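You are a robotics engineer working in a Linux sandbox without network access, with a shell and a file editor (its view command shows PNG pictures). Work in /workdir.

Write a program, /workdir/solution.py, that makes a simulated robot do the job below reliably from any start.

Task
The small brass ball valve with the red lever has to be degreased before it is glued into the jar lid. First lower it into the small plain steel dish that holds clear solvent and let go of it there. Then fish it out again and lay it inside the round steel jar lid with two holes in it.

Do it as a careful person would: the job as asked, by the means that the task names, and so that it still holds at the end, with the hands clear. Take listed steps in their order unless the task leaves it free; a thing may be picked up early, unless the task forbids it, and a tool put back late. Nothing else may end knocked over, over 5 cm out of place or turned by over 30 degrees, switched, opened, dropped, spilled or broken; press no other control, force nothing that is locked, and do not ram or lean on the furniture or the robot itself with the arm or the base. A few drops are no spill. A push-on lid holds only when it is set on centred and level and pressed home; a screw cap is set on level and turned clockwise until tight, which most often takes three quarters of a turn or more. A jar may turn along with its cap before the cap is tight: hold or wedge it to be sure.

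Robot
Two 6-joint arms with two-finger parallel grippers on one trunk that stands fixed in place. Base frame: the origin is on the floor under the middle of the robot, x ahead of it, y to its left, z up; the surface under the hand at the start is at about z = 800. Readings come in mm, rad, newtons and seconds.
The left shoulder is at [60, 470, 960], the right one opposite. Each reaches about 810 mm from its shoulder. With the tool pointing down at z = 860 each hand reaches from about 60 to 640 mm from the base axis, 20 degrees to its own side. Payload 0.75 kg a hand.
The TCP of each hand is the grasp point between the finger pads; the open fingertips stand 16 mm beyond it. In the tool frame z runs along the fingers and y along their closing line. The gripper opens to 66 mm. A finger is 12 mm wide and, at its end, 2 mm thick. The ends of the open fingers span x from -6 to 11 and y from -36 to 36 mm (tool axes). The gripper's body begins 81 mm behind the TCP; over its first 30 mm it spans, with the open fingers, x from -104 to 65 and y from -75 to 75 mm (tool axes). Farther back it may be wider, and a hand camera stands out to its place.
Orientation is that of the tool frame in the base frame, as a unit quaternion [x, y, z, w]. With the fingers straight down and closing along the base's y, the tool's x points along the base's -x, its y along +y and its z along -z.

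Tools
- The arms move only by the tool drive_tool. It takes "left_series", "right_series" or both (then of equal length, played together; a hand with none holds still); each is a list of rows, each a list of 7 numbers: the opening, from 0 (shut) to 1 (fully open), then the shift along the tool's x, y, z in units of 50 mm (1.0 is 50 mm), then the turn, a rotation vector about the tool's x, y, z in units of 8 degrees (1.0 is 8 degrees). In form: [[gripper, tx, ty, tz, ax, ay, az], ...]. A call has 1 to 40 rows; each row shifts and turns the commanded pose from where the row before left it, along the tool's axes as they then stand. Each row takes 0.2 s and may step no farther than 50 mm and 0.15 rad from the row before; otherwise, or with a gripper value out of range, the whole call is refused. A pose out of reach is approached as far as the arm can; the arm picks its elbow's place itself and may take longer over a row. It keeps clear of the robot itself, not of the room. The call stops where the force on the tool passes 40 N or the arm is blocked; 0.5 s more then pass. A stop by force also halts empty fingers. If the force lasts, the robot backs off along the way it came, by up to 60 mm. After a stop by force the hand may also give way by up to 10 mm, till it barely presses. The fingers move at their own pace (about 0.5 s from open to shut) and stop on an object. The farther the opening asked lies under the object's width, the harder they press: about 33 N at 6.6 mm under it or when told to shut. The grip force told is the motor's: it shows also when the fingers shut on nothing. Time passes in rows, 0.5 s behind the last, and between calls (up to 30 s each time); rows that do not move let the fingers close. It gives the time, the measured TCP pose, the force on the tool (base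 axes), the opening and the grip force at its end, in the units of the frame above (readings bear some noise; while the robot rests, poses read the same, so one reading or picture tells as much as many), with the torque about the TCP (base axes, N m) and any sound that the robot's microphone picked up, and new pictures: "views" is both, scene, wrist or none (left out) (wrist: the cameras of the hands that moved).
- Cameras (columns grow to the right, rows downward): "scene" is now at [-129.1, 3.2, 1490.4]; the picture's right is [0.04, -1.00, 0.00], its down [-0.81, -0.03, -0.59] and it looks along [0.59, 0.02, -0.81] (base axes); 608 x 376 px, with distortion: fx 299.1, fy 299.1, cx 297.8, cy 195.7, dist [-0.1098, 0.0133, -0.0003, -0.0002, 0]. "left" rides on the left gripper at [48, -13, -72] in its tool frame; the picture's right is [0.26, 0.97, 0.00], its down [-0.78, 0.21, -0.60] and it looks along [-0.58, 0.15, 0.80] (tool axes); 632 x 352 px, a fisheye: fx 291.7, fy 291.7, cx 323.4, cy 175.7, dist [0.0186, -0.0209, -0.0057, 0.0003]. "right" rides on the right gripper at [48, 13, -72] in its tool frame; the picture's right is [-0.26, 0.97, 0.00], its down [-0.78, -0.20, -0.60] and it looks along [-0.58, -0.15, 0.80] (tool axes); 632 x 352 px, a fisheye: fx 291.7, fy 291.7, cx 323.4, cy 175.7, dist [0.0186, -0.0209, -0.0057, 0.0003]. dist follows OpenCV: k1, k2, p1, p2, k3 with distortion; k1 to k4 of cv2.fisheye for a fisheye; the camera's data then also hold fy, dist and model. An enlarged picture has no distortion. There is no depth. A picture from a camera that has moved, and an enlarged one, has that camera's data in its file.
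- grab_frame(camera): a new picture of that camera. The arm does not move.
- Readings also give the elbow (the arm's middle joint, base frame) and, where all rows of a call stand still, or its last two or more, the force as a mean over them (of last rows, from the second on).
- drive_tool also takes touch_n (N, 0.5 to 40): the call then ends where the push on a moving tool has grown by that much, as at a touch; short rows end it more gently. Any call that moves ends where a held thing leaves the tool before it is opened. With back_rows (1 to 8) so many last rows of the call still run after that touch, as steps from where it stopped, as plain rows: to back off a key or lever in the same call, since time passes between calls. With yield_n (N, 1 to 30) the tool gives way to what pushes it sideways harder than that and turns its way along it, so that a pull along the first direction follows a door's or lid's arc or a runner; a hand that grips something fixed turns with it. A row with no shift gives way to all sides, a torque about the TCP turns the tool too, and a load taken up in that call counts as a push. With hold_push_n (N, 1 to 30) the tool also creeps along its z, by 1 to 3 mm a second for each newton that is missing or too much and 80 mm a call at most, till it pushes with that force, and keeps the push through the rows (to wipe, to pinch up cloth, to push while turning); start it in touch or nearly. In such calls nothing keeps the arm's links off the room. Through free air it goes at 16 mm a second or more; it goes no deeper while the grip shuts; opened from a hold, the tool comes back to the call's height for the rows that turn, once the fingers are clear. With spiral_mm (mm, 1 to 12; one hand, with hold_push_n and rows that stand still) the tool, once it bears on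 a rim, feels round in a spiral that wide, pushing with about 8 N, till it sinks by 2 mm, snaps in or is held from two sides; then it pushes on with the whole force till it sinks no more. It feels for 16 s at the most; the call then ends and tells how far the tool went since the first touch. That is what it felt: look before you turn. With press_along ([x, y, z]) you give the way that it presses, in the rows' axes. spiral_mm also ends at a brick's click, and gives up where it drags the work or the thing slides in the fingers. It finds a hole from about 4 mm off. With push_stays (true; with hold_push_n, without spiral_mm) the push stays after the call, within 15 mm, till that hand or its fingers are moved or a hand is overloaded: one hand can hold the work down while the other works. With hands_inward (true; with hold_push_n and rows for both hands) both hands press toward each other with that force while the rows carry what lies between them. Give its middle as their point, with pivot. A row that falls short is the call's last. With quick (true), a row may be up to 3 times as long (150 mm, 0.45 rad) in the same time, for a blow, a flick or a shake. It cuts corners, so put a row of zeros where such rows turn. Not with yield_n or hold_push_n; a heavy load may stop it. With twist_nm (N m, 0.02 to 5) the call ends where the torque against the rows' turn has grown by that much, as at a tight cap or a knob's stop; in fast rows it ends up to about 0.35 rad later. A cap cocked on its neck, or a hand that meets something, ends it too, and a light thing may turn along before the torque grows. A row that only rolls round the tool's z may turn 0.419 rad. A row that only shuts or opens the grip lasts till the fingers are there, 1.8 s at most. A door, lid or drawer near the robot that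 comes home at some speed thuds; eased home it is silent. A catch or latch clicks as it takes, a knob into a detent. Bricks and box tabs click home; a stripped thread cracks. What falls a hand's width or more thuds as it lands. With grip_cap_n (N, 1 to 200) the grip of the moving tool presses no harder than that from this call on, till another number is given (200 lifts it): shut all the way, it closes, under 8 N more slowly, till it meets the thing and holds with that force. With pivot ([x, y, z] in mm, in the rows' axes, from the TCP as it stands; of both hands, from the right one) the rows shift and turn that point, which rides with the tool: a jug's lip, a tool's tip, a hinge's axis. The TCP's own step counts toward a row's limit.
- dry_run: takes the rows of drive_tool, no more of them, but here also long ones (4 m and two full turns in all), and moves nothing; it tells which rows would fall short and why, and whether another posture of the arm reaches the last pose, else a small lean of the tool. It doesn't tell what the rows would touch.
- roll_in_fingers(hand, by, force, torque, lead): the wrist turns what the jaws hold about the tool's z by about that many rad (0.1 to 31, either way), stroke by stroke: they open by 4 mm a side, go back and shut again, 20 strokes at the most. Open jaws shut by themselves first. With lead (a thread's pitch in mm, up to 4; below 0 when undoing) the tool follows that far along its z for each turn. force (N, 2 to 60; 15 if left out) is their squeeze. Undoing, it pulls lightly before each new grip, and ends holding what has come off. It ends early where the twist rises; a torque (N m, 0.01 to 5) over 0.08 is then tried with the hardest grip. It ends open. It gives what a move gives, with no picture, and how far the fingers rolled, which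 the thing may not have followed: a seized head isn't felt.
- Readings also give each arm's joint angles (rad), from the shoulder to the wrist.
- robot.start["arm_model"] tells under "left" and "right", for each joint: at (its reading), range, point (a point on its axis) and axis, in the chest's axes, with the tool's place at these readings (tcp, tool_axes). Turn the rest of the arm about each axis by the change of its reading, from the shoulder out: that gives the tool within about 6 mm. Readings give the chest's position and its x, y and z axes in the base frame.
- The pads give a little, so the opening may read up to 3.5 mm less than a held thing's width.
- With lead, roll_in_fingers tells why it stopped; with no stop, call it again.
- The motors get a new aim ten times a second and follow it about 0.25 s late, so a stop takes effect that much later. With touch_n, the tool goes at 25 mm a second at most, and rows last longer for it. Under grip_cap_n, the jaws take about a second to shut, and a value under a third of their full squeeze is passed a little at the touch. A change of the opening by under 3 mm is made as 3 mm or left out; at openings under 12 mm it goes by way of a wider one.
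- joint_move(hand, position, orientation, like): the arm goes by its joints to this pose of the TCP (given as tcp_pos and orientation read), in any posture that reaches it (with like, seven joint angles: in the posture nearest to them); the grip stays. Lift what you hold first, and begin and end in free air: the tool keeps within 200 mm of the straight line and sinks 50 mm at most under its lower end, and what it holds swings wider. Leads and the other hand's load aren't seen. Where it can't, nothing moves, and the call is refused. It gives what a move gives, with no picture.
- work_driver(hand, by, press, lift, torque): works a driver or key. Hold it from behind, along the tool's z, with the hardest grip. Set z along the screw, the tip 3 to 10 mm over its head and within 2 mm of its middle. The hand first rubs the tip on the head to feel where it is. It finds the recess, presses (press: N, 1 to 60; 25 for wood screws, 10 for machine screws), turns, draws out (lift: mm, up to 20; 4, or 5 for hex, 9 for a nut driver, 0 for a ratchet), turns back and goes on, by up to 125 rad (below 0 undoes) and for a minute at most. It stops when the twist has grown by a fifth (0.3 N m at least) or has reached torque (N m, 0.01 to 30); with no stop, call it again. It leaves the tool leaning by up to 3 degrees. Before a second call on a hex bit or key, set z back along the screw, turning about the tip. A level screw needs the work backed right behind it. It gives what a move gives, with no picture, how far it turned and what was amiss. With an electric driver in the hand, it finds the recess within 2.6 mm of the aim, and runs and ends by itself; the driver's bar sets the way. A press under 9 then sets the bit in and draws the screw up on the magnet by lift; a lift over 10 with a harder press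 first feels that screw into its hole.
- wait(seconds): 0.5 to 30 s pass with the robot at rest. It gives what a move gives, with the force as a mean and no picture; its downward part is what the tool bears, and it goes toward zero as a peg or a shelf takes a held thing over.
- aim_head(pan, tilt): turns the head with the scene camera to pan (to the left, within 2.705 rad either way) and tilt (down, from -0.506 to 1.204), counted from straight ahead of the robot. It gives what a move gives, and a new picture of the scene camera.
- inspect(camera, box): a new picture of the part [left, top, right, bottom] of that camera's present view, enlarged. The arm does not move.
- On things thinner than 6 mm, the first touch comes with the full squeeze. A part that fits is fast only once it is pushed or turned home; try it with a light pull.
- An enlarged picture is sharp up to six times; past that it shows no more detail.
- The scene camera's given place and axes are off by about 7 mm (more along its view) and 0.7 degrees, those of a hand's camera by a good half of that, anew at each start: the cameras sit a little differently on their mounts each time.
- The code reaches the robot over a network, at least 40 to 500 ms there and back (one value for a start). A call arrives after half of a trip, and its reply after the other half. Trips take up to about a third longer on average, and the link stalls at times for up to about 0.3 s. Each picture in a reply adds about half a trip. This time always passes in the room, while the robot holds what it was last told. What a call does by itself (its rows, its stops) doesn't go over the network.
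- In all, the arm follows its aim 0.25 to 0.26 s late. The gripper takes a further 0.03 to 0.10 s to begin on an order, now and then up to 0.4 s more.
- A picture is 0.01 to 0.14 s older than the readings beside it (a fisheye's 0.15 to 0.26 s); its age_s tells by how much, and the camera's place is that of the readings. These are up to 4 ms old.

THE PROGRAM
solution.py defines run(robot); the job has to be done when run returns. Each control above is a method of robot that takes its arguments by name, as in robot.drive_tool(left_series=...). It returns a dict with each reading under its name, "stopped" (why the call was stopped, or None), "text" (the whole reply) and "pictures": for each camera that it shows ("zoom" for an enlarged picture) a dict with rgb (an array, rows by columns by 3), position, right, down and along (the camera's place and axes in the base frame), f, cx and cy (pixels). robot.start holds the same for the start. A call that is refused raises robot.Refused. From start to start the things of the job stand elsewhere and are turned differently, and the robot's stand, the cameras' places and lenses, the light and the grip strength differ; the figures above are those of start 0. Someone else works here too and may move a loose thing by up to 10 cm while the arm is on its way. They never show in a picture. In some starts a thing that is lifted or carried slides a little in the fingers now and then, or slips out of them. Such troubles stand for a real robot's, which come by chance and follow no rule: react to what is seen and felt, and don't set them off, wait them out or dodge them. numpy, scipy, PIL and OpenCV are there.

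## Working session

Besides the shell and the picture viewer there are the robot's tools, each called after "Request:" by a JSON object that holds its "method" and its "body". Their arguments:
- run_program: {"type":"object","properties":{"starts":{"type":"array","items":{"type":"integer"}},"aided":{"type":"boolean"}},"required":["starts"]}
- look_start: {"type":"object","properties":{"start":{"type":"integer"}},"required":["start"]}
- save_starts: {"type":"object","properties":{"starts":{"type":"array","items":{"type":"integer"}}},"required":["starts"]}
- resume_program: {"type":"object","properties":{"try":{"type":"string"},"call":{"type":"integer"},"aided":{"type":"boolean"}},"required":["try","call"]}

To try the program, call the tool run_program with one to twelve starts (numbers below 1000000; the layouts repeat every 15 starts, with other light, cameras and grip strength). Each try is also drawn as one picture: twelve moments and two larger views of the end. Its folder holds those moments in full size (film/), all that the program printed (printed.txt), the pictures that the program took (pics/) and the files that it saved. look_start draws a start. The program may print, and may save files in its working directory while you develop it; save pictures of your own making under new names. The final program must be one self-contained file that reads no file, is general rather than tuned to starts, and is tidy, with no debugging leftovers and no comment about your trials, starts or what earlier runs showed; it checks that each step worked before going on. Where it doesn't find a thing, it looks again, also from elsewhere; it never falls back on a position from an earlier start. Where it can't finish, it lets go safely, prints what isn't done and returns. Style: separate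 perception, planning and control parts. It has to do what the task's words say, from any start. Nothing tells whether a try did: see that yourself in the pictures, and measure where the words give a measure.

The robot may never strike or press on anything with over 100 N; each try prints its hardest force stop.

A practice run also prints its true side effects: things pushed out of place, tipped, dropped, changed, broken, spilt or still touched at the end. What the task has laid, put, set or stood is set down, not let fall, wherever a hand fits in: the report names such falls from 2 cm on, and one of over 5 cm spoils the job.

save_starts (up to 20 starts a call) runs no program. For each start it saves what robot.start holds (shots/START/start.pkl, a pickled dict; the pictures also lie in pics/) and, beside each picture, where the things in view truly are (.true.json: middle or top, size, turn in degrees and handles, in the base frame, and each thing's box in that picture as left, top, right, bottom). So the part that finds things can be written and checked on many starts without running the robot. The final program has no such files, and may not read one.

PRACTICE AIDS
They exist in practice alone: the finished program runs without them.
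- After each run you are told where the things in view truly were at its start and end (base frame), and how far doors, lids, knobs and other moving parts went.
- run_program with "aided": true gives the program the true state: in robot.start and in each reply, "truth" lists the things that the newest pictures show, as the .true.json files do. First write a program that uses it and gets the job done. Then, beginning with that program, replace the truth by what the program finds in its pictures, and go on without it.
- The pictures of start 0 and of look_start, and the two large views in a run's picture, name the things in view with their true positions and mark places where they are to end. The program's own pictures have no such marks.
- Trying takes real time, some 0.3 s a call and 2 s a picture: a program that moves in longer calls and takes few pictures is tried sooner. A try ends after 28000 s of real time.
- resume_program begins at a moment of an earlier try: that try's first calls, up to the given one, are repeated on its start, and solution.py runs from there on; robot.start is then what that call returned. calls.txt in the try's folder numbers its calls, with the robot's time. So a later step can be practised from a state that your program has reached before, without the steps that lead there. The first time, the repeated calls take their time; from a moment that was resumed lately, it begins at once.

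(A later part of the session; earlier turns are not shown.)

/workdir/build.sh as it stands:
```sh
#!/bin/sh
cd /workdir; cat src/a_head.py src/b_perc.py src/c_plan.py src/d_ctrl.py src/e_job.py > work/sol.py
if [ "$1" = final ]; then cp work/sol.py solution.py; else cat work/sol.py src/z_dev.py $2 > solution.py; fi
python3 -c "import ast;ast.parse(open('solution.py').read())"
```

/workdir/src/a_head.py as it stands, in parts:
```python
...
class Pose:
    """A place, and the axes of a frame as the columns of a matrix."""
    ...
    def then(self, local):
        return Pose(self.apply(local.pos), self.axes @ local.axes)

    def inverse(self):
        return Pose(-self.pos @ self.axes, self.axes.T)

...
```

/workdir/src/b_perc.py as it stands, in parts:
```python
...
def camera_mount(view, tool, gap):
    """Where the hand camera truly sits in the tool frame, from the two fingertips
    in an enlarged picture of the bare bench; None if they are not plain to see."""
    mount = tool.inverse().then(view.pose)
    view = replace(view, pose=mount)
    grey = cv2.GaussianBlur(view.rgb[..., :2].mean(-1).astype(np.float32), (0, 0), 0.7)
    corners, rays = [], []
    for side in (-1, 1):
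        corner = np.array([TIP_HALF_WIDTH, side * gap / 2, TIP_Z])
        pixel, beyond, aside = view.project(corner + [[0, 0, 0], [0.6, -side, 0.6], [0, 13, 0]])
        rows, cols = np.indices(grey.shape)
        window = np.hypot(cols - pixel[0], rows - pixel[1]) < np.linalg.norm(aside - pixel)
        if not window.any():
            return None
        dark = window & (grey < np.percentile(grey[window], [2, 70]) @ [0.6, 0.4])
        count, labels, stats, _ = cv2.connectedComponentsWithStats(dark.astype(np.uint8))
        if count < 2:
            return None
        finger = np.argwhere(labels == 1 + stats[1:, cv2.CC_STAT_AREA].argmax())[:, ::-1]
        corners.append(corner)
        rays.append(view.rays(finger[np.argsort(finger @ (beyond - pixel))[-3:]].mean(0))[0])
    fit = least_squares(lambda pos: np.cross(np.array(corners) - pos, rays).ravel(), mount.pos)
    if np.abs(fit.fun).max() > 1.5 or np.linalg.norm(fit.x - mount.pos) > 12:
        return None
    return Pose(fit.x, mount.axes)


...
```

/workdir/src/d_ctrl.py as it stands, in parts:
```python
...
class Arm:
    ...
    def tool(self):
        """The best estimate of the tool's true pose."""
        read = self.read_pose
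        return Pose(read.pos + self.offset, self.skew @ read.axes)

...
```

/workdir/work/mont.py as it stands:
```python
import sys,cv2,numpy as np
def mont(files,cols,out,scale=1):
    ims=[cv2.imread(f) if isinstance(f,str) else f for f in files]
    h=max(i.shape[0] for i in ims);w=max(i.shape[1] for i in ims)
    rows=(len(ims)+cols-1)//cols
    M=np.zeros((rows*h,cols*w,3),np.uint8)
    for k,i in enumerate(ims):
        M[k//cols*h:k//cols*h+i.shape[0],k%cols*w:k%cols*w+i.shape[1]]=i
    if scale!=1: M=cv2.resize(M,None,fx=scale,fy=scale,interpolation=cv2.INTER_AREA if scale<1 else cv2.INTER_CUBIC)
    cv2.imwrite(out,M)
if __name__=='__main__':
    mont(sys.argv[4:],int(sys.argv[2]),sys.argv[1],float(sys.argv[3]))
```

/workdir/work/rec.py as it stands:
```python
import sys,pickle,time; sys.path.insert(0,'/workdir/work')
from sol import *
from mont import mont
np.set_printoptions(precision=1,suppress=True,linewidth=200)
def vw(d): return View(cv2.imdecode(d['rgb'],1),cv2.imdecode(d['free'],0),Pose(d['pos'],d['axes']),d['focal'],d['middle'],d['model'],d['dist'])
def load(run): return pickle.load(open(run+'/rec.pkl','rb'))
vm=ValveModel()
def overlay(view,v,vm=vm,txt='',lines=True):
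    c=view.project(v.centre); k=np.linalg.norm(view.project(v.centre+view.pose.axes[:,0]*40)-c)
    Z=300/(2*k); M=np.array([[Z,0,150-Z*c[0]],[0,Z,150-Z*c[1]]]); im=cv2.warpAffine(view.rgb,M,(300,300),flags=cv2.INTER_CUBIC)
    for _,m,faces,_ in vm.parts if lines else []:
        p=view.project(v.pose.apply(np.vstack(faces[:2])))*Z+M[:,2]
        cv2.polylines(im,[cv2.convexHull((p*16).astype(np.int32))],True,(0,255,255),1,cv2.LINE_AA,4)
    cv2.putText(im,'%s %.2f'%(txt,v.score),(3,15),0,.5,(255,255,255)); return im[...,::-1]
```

View /workdir/work/m.png

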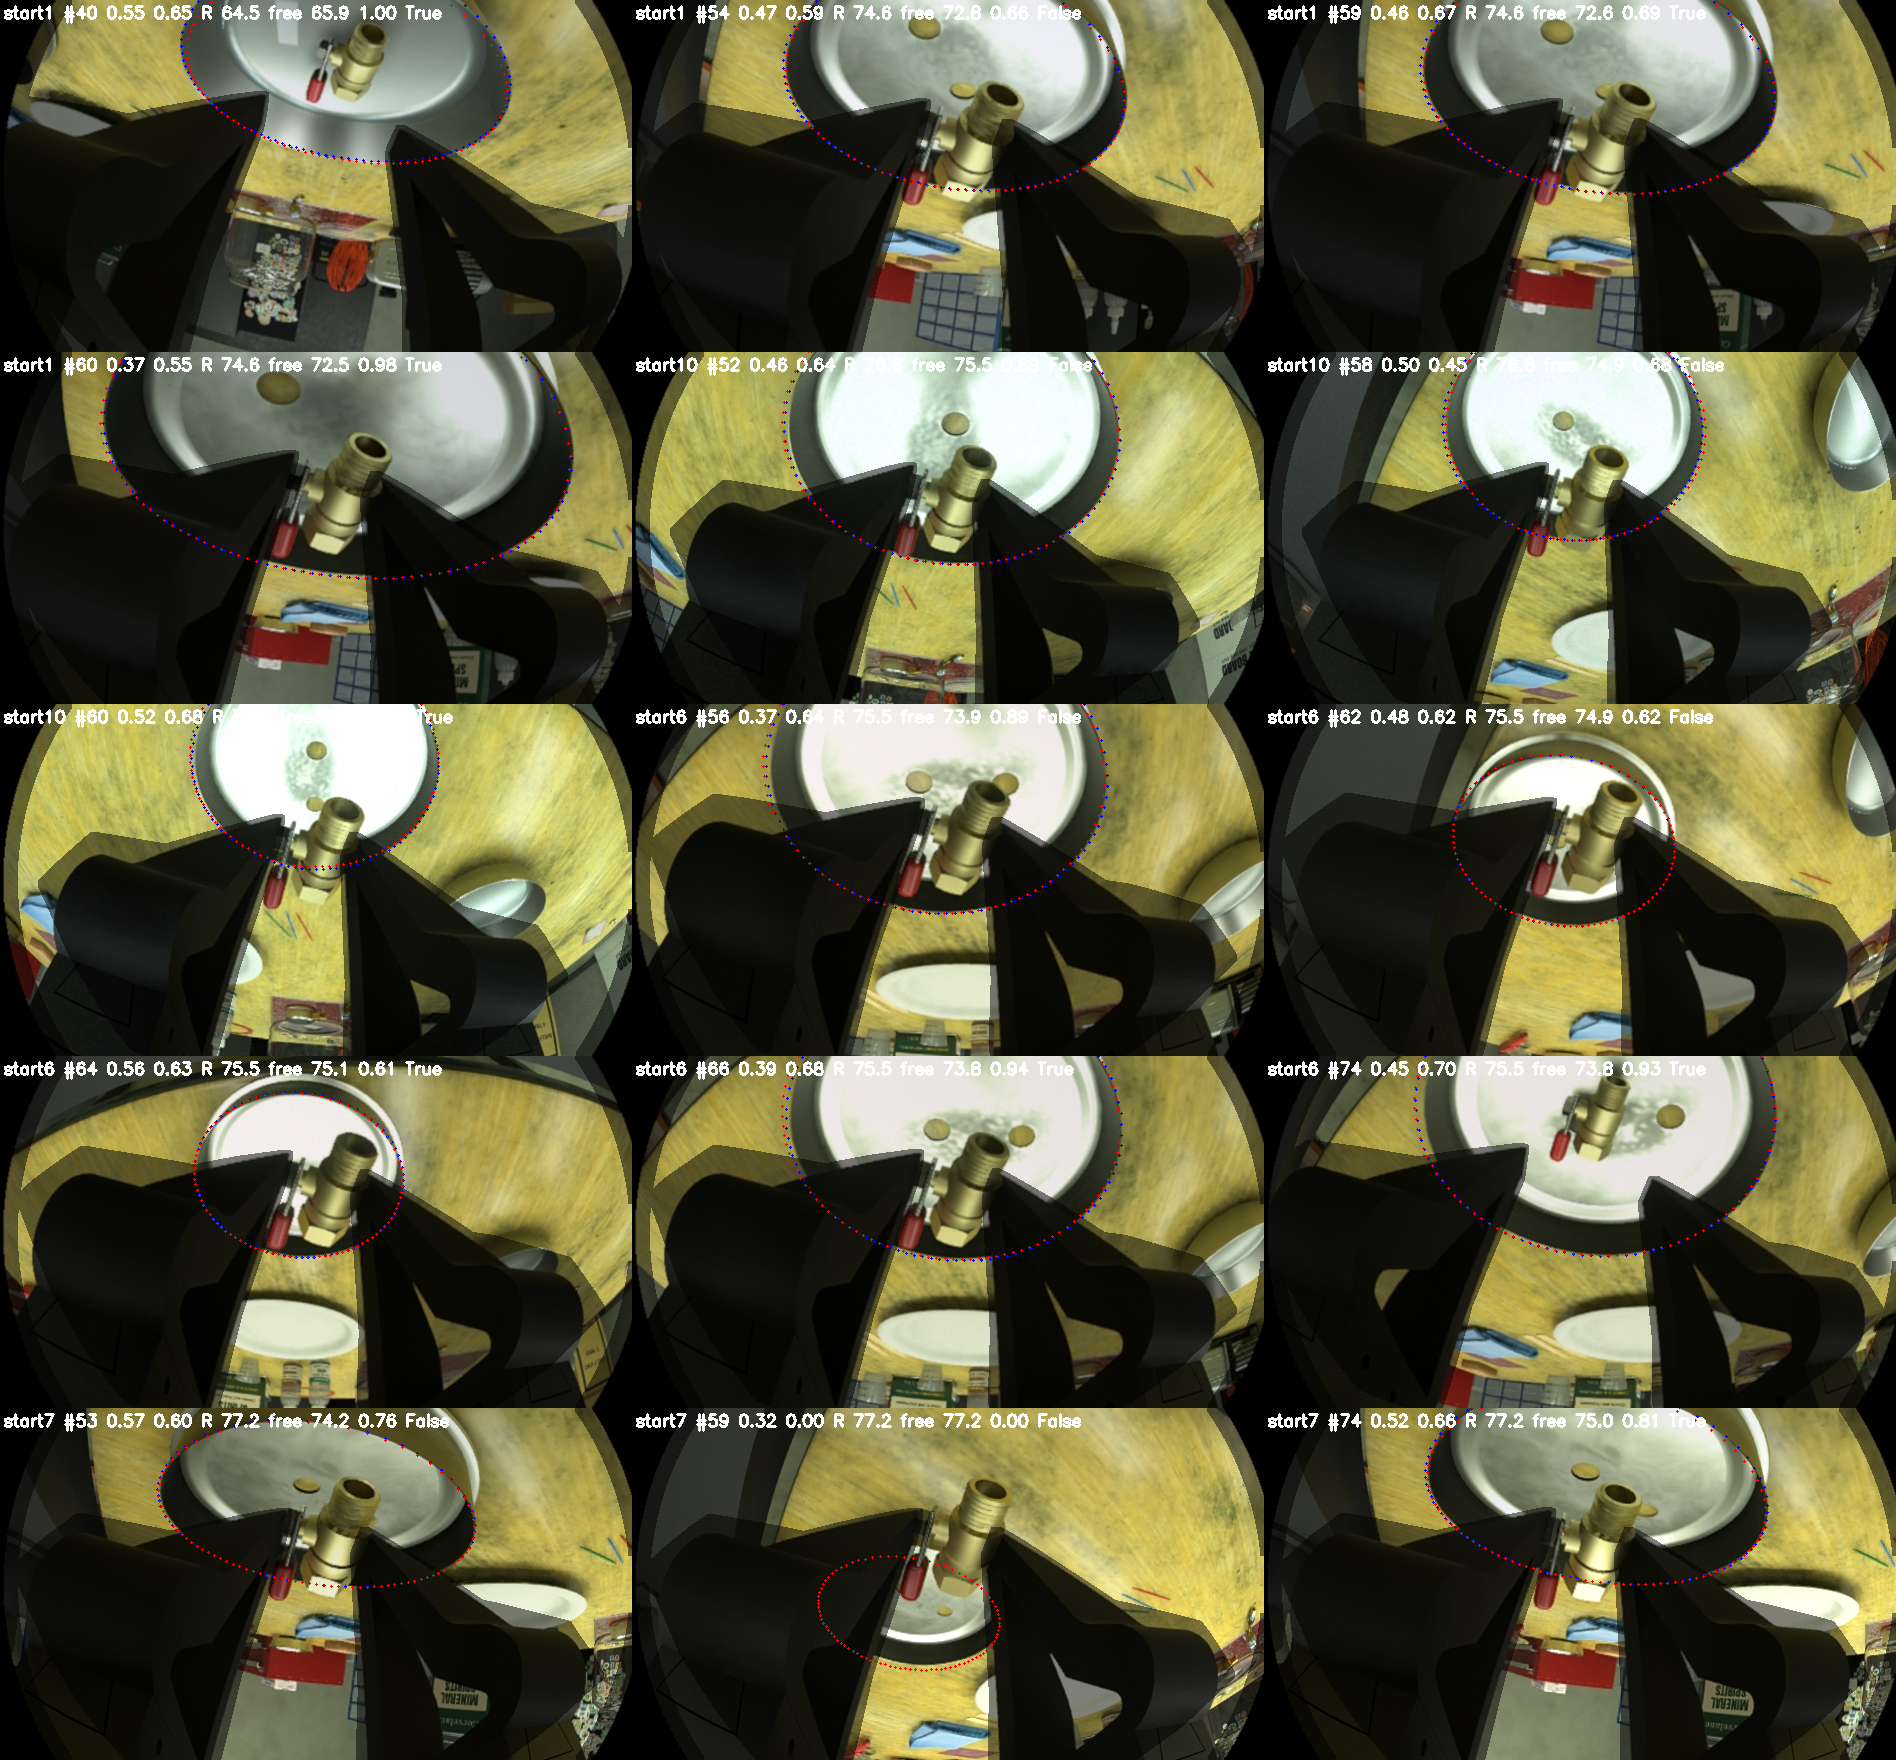

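```bash
cd /workdir; sed -i 's/np.linalg.norm(fit.x - mount.pos) > 12/np.linalg.norm(fit.x - mount.pos) > 22/' src/b_perc.py; ./build.sh; cat > work/t4.py <<'E'
from rec import *
import glob
D=[]
for run in sorted(glob.glob('runs/01[01]_*')):
    out=[]
    for r in load(run):
        if r['kind']=='look' and not r['held']:
            v=vw(r['views'][0]); tool=Pose(*r['tool'])
            if len(out)>2: break
            m=camera_mount(v,tool,r['gap']); m0=tool.inverse().then(v.pose)
            out.append((r['gap'],m.pos-m0.pos if m else np.full(3,np.nan)))
    print(run,out)
    if len(out)==3: D.append([o[1] for o in out])
print(np.nanmedian(D,0))
E
python3 work/t4.py
```

```text
runs/010_start0 [(65.9, array([-0. ,  0.4,  0.2])), (47.0, array([nan, nan, nan])), (47.0, array([-0.3,  0.5,  0.9]))]
runs/010_start1 [(66.0, array([0.4, 0.2, 0.7])), (46.9, array([-0.3,  0.3,  1.6])), (46.9, array([-0.2,  0.2,  1.4]))]
runs/010_start2 [(66.0, array([-0.2,  0.4,  0.6])), (47.0, array([-0.3,  0.4,  0.8])), (47.0, array([-0.3,  0.4,  0.8]))]
runs/011_start10 [(66.0, array([0.2, 0.2, 0.9])), (46.9, array([-0.3,  0.2,  1.4])), (46.9, array([-0.3,  0.2,  1.4]))]
runs/011_start11 [(65.9, array([0.2, 0.4, 0.5])), (47.2, array([-0.4,  0.4,  1.1])), (47.2, array([-0.4,  0.4,  1.1]))]
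runs/011_start12 [(66.0, array([nan, nan, nan])), (47.0, array([nan, nan, nan])), (47.0, array([-0.5,  0.6,  1.6]))]
runs/011_start13 [(65.9, array([-0. ,  0.3,  0.7])), (46.9, array([nan, nan, nan])), (46.9, array([-0. ,  0.3,  0.6]))]
runs/011_start14 []
runs/011_start3 [(65.9, array([-0.2,  0.4,  0.5])), (47.2, array([-0. ,  0.2,  0.2])), (47.2, array([ 0.2,  0. , -0.2]))]
runs/011_start4 [(66.0, array([-0.1,  0.2,  0.3])), (46.9, array([-0.5,  0.4,  1. ])), (46.9, array([-0.6,  0.5,  1.3]))]
runs/011_start5 [(66.0, array([0.1, 0.7, 0.3])), (47.1, array([0.1, 0.6, 0.6])), (47.1, array([0.1, 0.6, 0.6]))]
runs/011_start6 [(65.9, array([0.2, 0.2, 0.5])), (47.0, array([0. , 0.1, 0.5])), (47.0, array([0. , 0.1, 0.5]))]
runs/011_start7 [(65.9, array([-0.2,  0.3,  0.8])), (47.0, array([-0.2,  0.4,  0.9])), (47.0, array([-0.3,  0.4,  1. ]))]
runs/011_start8 [(66.0, array([0.1, 0.3, 0.4])), (47.2, array([0.1, 0.3, 0.3])), (47.2, array([-0.1,  0.3,  0.4]))]
runs/011_start9 [(66.0, array([0.1, 0.5, 0.8])), (47.1, array([-0.1,  0.5,  1.2])), (47.1, array([0.2, 0.2, 0.5]))]
[[ 0.1  0.3  0.5]
 [-0.2  0.4  0.9]
 [-0.2  0.3  0.8]]
```

```bash
cd /workdir; cat > work/t5.py <<'E'
from rec import *
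import glob
outs=[]
for run in sys.argv[1:]:
    R=load(run); V=[r['res'] for r in R if r['kind']=='valve' and r['res']]
    print(run,[tuple(np.round(v[0][:2]).astype(int).tolist())+(int(np.degrees(v[1])),) for v in V[1:]])
    H=[r for r in R if r['kind']=='look' and r['held']]
    for r in H[:2]+H[-2:]:
        im=vw(r['views'][0]).rgb[60:230,245:415,::-1].copy(); cv2.putText(im,'%s #%d %.1f'%(run.split('start')[1],r['n'],r['gap']),(3,14),0,.45,(255,0,0),1); outs.append(im)
mont(outs,12,'work/m.png')
E
python3 work/t5.py runs/01[01]_*
```

```text
runs/010_start0 [(668, 122, 0), (667, 122, 1), (668, 123, 0), (668, 122, 0), (453, 304, -4), (452, 304, -2), (453, 304, -1), (453, 304, -5), (321, 8, 0), (322, 8, 0)]
runs/010_start1 [(613, 67, 0), (613, 67, 0), (614, 67, 0), (614, 67, 0), (362, 104, -3), (361, 104, -3), (361, 104, -3), (361, 104, -3), (309, -155, -55), (309, -154, -57)]
runs/010_start2 [(615, 172, 0), (615, 171, -1), (616, 171, -1), (616, 171, -1), (394, 226, 0), (394, 226, 0), (394, 226, 1), (394, 226, 0), (302, -42, 0), (301, -41, 0)]
runs/011_start10 [(628, 183, 0), (628, 182, -1), (628, 182, -1), (628, 182, -1), (424, 270, 0), (423, 270, 0), (423, 270, 1), (423, 270, 1), (298, 68, 1), (298, 68, 0)]
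runs/011_start11 [(665, 119, 0), (665, 119, 0), (665, 119, 0), (666, 119, -1), (410, 172, -6), (409, 172, -5), (409, 172, -5), (409, 172, -5), (332, -37, -5), (332, -37, -5)]
runs/011_start12 [(676, 137, 1), (676, 137, 0), (676, 137, -1), (677, 137, 0), (451, 288, -5), (450, 288, 0), (451, 288, 0), (450, 287, -5), (394, -54, -50), (394, -54, -46)]
runs/011_start13 [(619, 70, -1), (619, 71, 0), (620, 71, 0), (621, 71, 0), (380, 206, -7), (379, 206, -6), (380, 206, -5), (380, 206, -5), (286, -11, -4), (286, -12, -2)]
runs/011_start14 [(614, 173, 0)]
runs/011_start3 [(624, 120, 0), (624, 120, 0), (624, 120, 0), (624, 120, -1), (396, 209, -4), (395, 209, -1), (395, 209, -1), (395, 209, -5), (291, -63, -1), (290, -62, -6)]
runs/011_start4 [(629, 118, 0), (628, 118, 0), (628, 118, 0), (628, 118, 0), (407, 222, 0), (406, 222, 0), (406, 222, 0), (407, 223, 0), (345, -127, -59), (345, -127, -59)]
runs/011_start5 [(676, 124, 0), (676, 125, 0), (676, 124, 0), (678, 125, 0), (445, 157, 0), (444, 157, 0), (444, 157, 1), (444, 157, 1), (346, -42, 1), (345, -42, 0)]
runs/011_start6 [(605, 120, 0), (605, 120, 0), (605, 120, 0), (605, 119, -1), (405, 138, -3), (405, 138, 0), (405, 138, 0), (405, 138, 0), (264, -93, -39), (263, -94, -42)]
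runs/011_start7 [(623, 78, 0), (623, 78, 0), (623, 78, 0), (624, 78, 0), (327, 150, -8), (326, 151, -6), (327, 151, -6), (327, 150, -6), (326, -174, -66), (325, -174, -66)]
runs/011_start8 [(622, 174, 0), (622, 174, 0), (622, 174, -1), (622, 174, -1), (423, 239, 0), (423, 239, 0), (423, 239, 0), (423, 239, 1), (310, -96, -59), (310, -97, -59)]
runs/011_start9 [(613, 120, 0), (613, 120, 0), (613, 120, 0), (613, 119, -1), (325, 252, -1), (325, 252, 1), (325, 252, 1), (325, 252, -2), (325, -28, 7), (325, -27, 4)]
```

View /workdir/work/m.png

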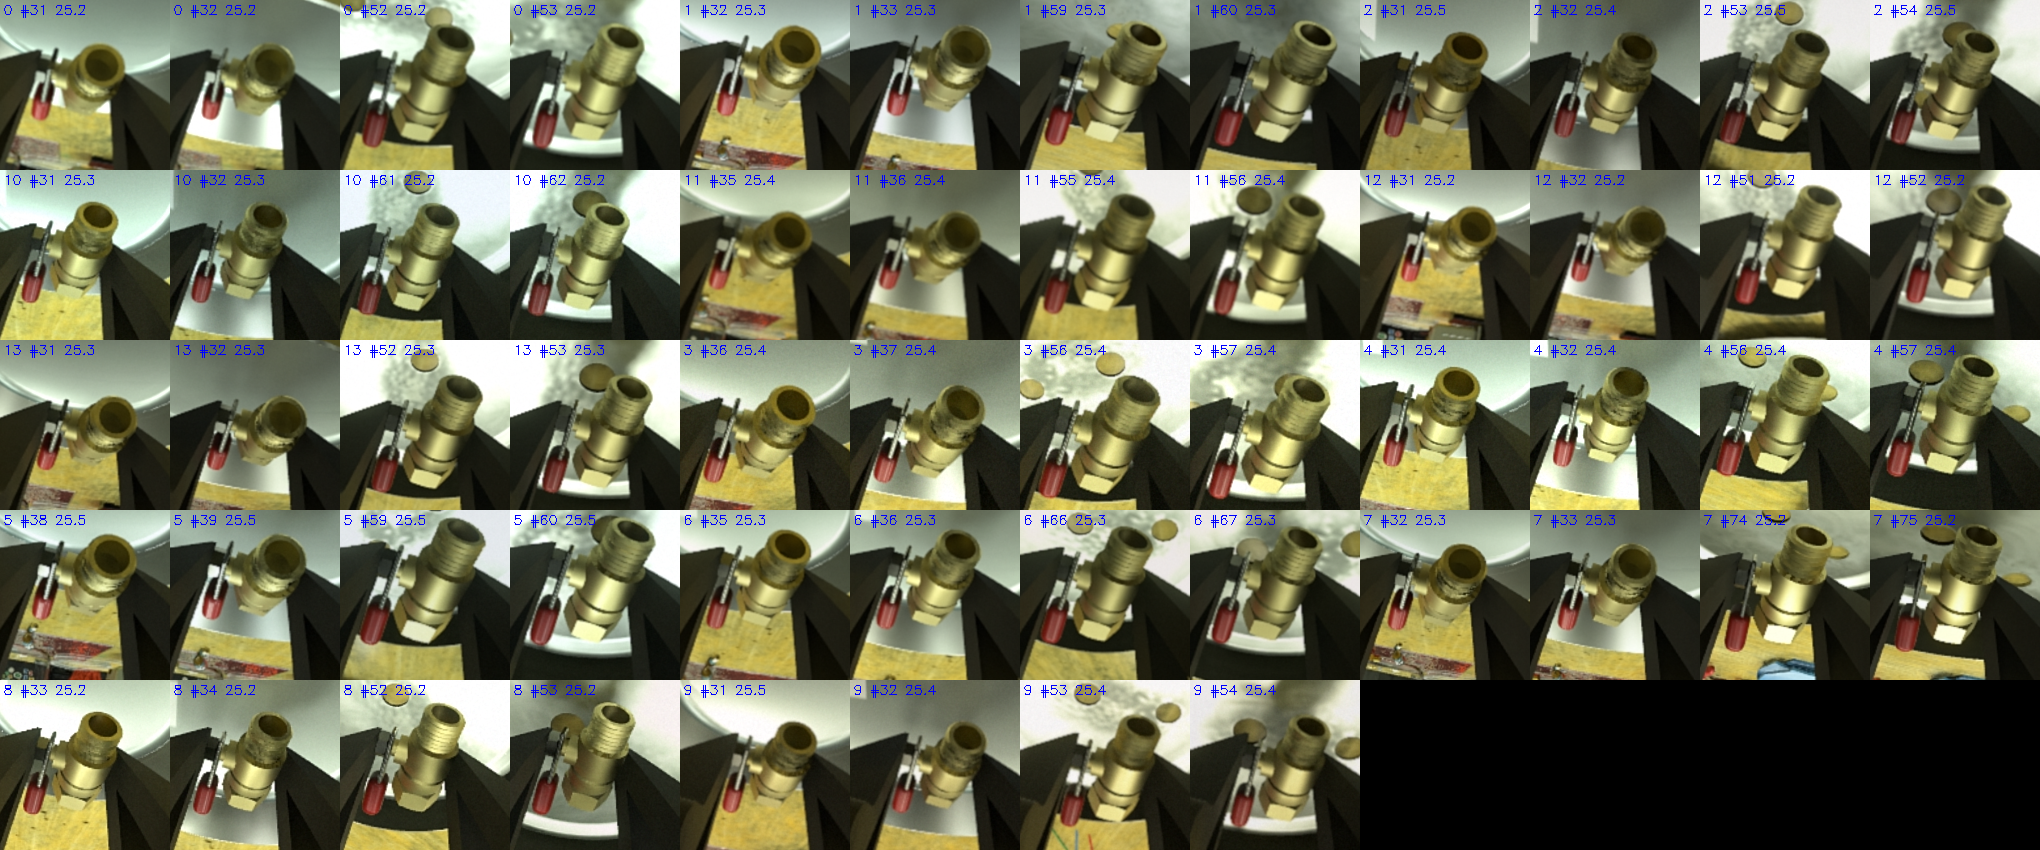

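```bash
cd /workdir; sed -n '/set_down lid/,$p' runs/011_start7/dev.txt | cut -c1-170; sed -n '/set_down dish/,/set_down lid/p' runs/011_start5/dev.txt | cut -c1-170
```

```text
== set_down lid
    plan_release [ 322.8 -176.2  810.6] yaw -66 lean 37 gap 43.1
  #52 t=120 l 16 tip [ 304.4 -127.   876.9] yaw -66 lean 37 gap 25.3 lag [-1.4 -4.  -1. ] F [-7. 19.  1.] grip 32.8 
  #53 t=122 l 6 tip [ 311.2 -145.5  852.9] yaw -66 lean 37 gap 25.3 lag [-0.8 -2.1 -0.9] F [-8. 22.  2.] grip 33.7 
    correct [-5.7  3.3 -3.8] [ 2.6 -2.  -1.9] tip [ 310.1 -146.4  848.7] yaw -65 lean 37 gap 25.3
    refind 1 125 [ 330.1 -186.4] -> None None
== search_vessel lid
    refind 4 125 [ 330.1 -186.4] -> None None
  #58 t=126 l 8 tip [274.  -53.1 889.4] yaw -67 lean 9 gap 25.3 lag [ 2.8 -3.1 20.5] F [-2.  4. -8.] grip 33.7 
  #59 t=127 l 3 tip [274.4 -53.2 890.2] yaw -68 lean 9 gap 25.3 lag [ 2.3 -3.1 19.7] F [-1.  2. -8.] grip 32.9 
    correct [-1.5  7.1 -1.2] [ 2.7 -2.  -1.4] tip [278.7 -49.3 892.8] yaw -67 lean 9 gap 25.3
    refind 1 125 [ 330.1 -186.4] -> None None
  #60 t=132 l 23 tip [ 297.7  521.3 1082.9] yaw -0 lean 0 gap 25.2 lag [ 2.3 -1.5  2.2] F [-10.  -4. -10.] grip 32.9 
    refind 12 125 [ 330.1 -186.4] -> [ 325.8 -176.6] [100.  85.]
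    plan_release [ 323.3 -177.4  810.6] yaw -66 lean 37 gap 43.1
  #73 t=143 l 39 tip [ 305.6 -128.8  876.7] yaw -66 lean 37 gap 25.2 lag [-2.1 -3.4 -0.8] F [-8. 20.  0.] grip 32.6 
  #74 t=145 l 6 tip [ 312.5 -146.1  852.8] yaw -66 lean 37 gap 25.2 lag [-1.6 -2.7 -0.9] F [-9. 22.  0.] grip 32.5 
    correct [-6.1  3.4 -4. ] [ 2.6 -2.  -1.9] tip [ 307.9 -149.8  850. ] yaw -66 lean 37 gap 25.2
    refind 1 125 [ 325.8 -176.6] -> [ 326.7 -178. ] [52. 63.]
    plan_release [ 324.2 -178.8  810.6] yaw -66 lean 37 gap 43.1
  #75 t=148 l 7 tip [ 319.9 -170.2  821. ] yaw -67 lean 37 gap 25.2 lag [ 1.2 -1.4 -0.1] F [-11.  26.   2.] grip 32.4 
    LOCATE FAILED
    LOCATE FAILED
    refind 1 125 [ 326.7 -178. ] -> [ 326.6 -177.5] [42. 72.]
    plan_release [ 324.1 -178.3  810.6] yaw -66 lean 37 gap 43.1
  #76 t=150 l 5 tip [ 323.5 -177.7  812.1] yaw -66 lean 37 gap 25.2 lag [ 1.5 -1.2 -0.6] F [-12.  27.   2.] grip 32.7 
  #77 t=151 l 2 tip [ 323.7 -177.8  811.8] yaw -66 lean 37 gap 25.2 lag [ 1.3 -1.1 -1.8] F [-12.  26.   3.] grip 32.6 
  #78 t=153 l 5 tip [ 325.2 -179.5  812.1] yaw -66 lean 37 gap 43.3 lag [-0.2  0.5 -2. ] F [ 1. -9.  4.] grip 0.1 
  #79 t=155 l 4 tip [ 325.3 -178.7  812.2] yaw -66 lean 37 gap 43.3 lag [ 0.9 -3.1 15.3] F [-4. 10. -3.] grip 0.1 
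  #80 t=156 l 4 tip [ 325.3 -180.3  816.6] yaw -66 lean 37 gap 43.3 lag [ 1.9 -4.  28.5] F [ 10. -25.  -7.] grip 0.1 
  #81 t=158 l 6 tip [ 315.6 -156.7  851.9] yaw -66 lean 38 gap 43.3 lag [ 1.3 -2.1 24.6] F [ 11. -28.  -5.] grip 0.0 
    correct [-5.8  3.1 -4.5] [ 2.6 -2.1 -1.8] tip [ 315.9 -156.9  851.4] yaw -66 lean 37 gap 43.3
    refind 1 125 [ 326.6 -177.5] -> [ 325.4 -177.3] [54. 74.]
    find_valve 1 [ 325.6 -174.2  810. ] yaw -67 roll 18 score 0.61
== search_valve
  #83 t=163 l 4 tip [ 317.8 -158.6  867.6] yaw -67 lean 39 gap 43.3 lag [ 0.  -2.  25.5] F [  9. -21.  -5.] grip 0.1 
  #84 t=164 l 5 tip [ 310.  -140.4  893.4] yaw -66 lean 39 gap 43.3 lag [ 0.1 -1.  22.2] F [ 11. -24.  -1.] grip 0.1 
  #85 t=170 l 26 tip [ 297.4  519.9 1084.4] yaw -0 lean 0 gap 43.3 lag [ 2.6 -0.1  0.7] F [ -9.  -3. -10.] grip 0.1 
    refind 12 125 [330.2 149.2] -> [326.9 147.2] [100.  98.]
    refind 12 125 [ 325.4 -177.3] -> [ 325.8 -176.6] [100.  85.]
    find_valve 12 [ 325.  -173.6  810. ] yaw -67 roll 12 score 0.65
== withdraw
== set_down dish
    plan_release [445.9 154.1 811.8] yaw -4 lean 39 gap 42.9
  #37 t=81 l 16 tip [396.2 158.5 867.7] yaw -4 lean 39 gap 25.5 lag [-2.3 -0.5  8.2] F [  9. -13.  -8.] grip 33.3 
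  #38 t=83 l 6 tip [412.3 159.6 855.5] yaw -4 lean 39 gap 25.5 lag [ 1.1 -3.1 -3.5] F [-8. 11.  4.] grip 32.6 
    correct [ 9.7 17.9 -3.9] [0.  0.9 5.2] tip [414.4 159.4 859.4] yaw -3 lean 41 gap 25.5
    refind 1 125 [447.3 153.7] -> [447.9 153.4] [52. 82.]
    plan_release [446.4 153.8 811.8] yaw -4 lean 39 gap 42.9
  #39 t=86 l 8 tip [437.5 156.3 826. ] yaw -4 lean 39 gap 25.5 lag [ 1.6 -1.9 -4.9] F [-9. 11.  5.] grip 33.0 
    correct [10.8 18.2 -3.3] [0.1 0.7 5.3] tip [438.7 156.7 826.5] yaw -4 lean 39 gap 25.5
    refind 1 125 [447.9 153.4] -> [447.7 153.6] [38. 69.]
    plan_release [446.3 154.1 811.8] yaw -4 lean 39 gap 42.9
  #40 t=88 l 5 tip [445.9 153.7 811.9] yaw -4 lean 39 gap 25.5 lag [ 1.2 -1.4 -4. ] F [-10.  11.   5.] grip 33.0 
  #41 t=90 l 5 tip [446.1 152.2 812.4] yaw -4 lean 39 gap 42.9 lag [ 1.  -0.  -4.5] F [-7. 11.  5.] grip 0.0 
  #42 t=92 l 4 tip [447.3 151.8 813.3] yaw -4 lean 39 gap 42.9 lag [ 1.7 -2.2  6.9] F [ 0. -2. -5.] grip 0.1 
  #43 t=94 l 4 tip [448.7 150.3 818.9] yaw -4 lean 40 gap 42.9 lag [ 2.2 -3.2 13.7] F [ 4. -6. -9.] grip 0.1 
  #44 t=95 l 5 tip [427.  153.  852.6] yaw -4 lean 41 gap 42.9 lag [-1.4 -0.8  9.2] F [ 11. -12.  -8.] grip 0.0 
    correct [10.9 17.9 -3.8] [0.  0.9 5.3] tip [427.  152.7 852.1] yaw -4 lean 40 gap 42.9
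    refind 1 125 [447.7 153.6] -> [450.  154.2] [53. 97.]
    find_valve 1 [444.6 156.9 811.5] yaw 0 roll 9 score 0.68
== pick
    plan_grasp [447.  151.8 806.6] yaw 0 lean 15 gap 47.1 w 27.1
  #47 t=109 l 7 tip [426.1 152.2 879.8] yaw 0 lean 15 gap 47.1 lag [ 2.3 -0.6 -3.8] F [-13.  13.  -1.] grip 0.1 
  #48 t=111 l 6 tip [434.6 150.9 854. ] yaw 0 lean 15 gap 47.1 lag [ 1.3  0.7 -6. ] F [-5.  5.  4.] grip 0.0 
    correct [ 1.9 10.9 -2.2] [-0.1  2.9  3.8] tip [425.1 143.7 855.5] yaw -1 lean 13 gap 47.1
    refind 1 125 [450.  154.2] -> [447.5 153.6] [ 48. 100.]
    find_valve 1 [443.9 157.  811.5] yaw 0 roll 9 score 0.69
    plan_grasp [446.3 151.9 806.6] yaw 0 lean 15 gap 47.1 w 27.1
  #49 t=115 l 7 tip [443.6 148.3 830.4] yaw -0 lean 16 gap 47.1 lag [-1.1  3.4 -9.3] F [ 2. -4.  6.] grip 0.1 
    correct [ 2.4 11.9 -2.7] [-0.1  2.7  3.9] tip [444.1 149.2 829.9] yaw 0 lean 16 gap 47.1
    refind 1 125 [447.5 153.6] -> [447.8 153.9] [ 42. 100.]
    find_valve 1 [444.  156.9 811.5] yaw 2 roll 12 score 0.65
    plan_grasp [446.5 151.9 806.6] yaw 2 lean 15 gap 47.1 w 27.1
  #50 t=121 l 7 tip [446.7 151.9 807. ] yaw 1 lean 15 gap 47.1 lag [-1.4  3.2 -8.7] F [ 1. -3.  6.] grip 0.1 
    LOCATE FAILED
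    LOCATE FAILED
    refind 1 125 [447.8 153.9] -> [448.7 154.6] [ 35. 100.]
    find_valve 1 [444.  157.  811.5] yaw 2 roll 15 score 0.60
  #52 t=128 l 7 tip [447.5 153.9 805.9] yaw 1 lean 15 gap 25.5 lag [-2.2  1.2 -7.6] F [ 2. -1.  8.] grip 32.5 
  #53 t=130 l 4 tip [447.4 154.2 806.2] yaw 2 lean 15 gap 25.5 lag [ 0.3 -1.4  4.6] F [ 4. -4. -2.] grip 33.2 
  #54 t=132 l 4 tip [448.1 152.9 809.5] yaw 2 lean 16 gap 25.5 lag [ 1.9 -2.5 13.9] F [ 13. -14.  -7.] grip 32.7 
  #55 t=133 l 4 tip [450.3 150.5 822.4] yaw 2 lean 17 gap 25.5 lag [ 2.  -2.4 13.7] F [ 12. -12.  -7.] grip 33.1 
  #56 t=135 l 4 tip [443.3 151.5 849.4] yaw 2 lean 17 gap 25.5 lag [-0.6 -1.7 12.3] F [ 13. -15.  -6.] grip 32.9 
== set_down lid
```

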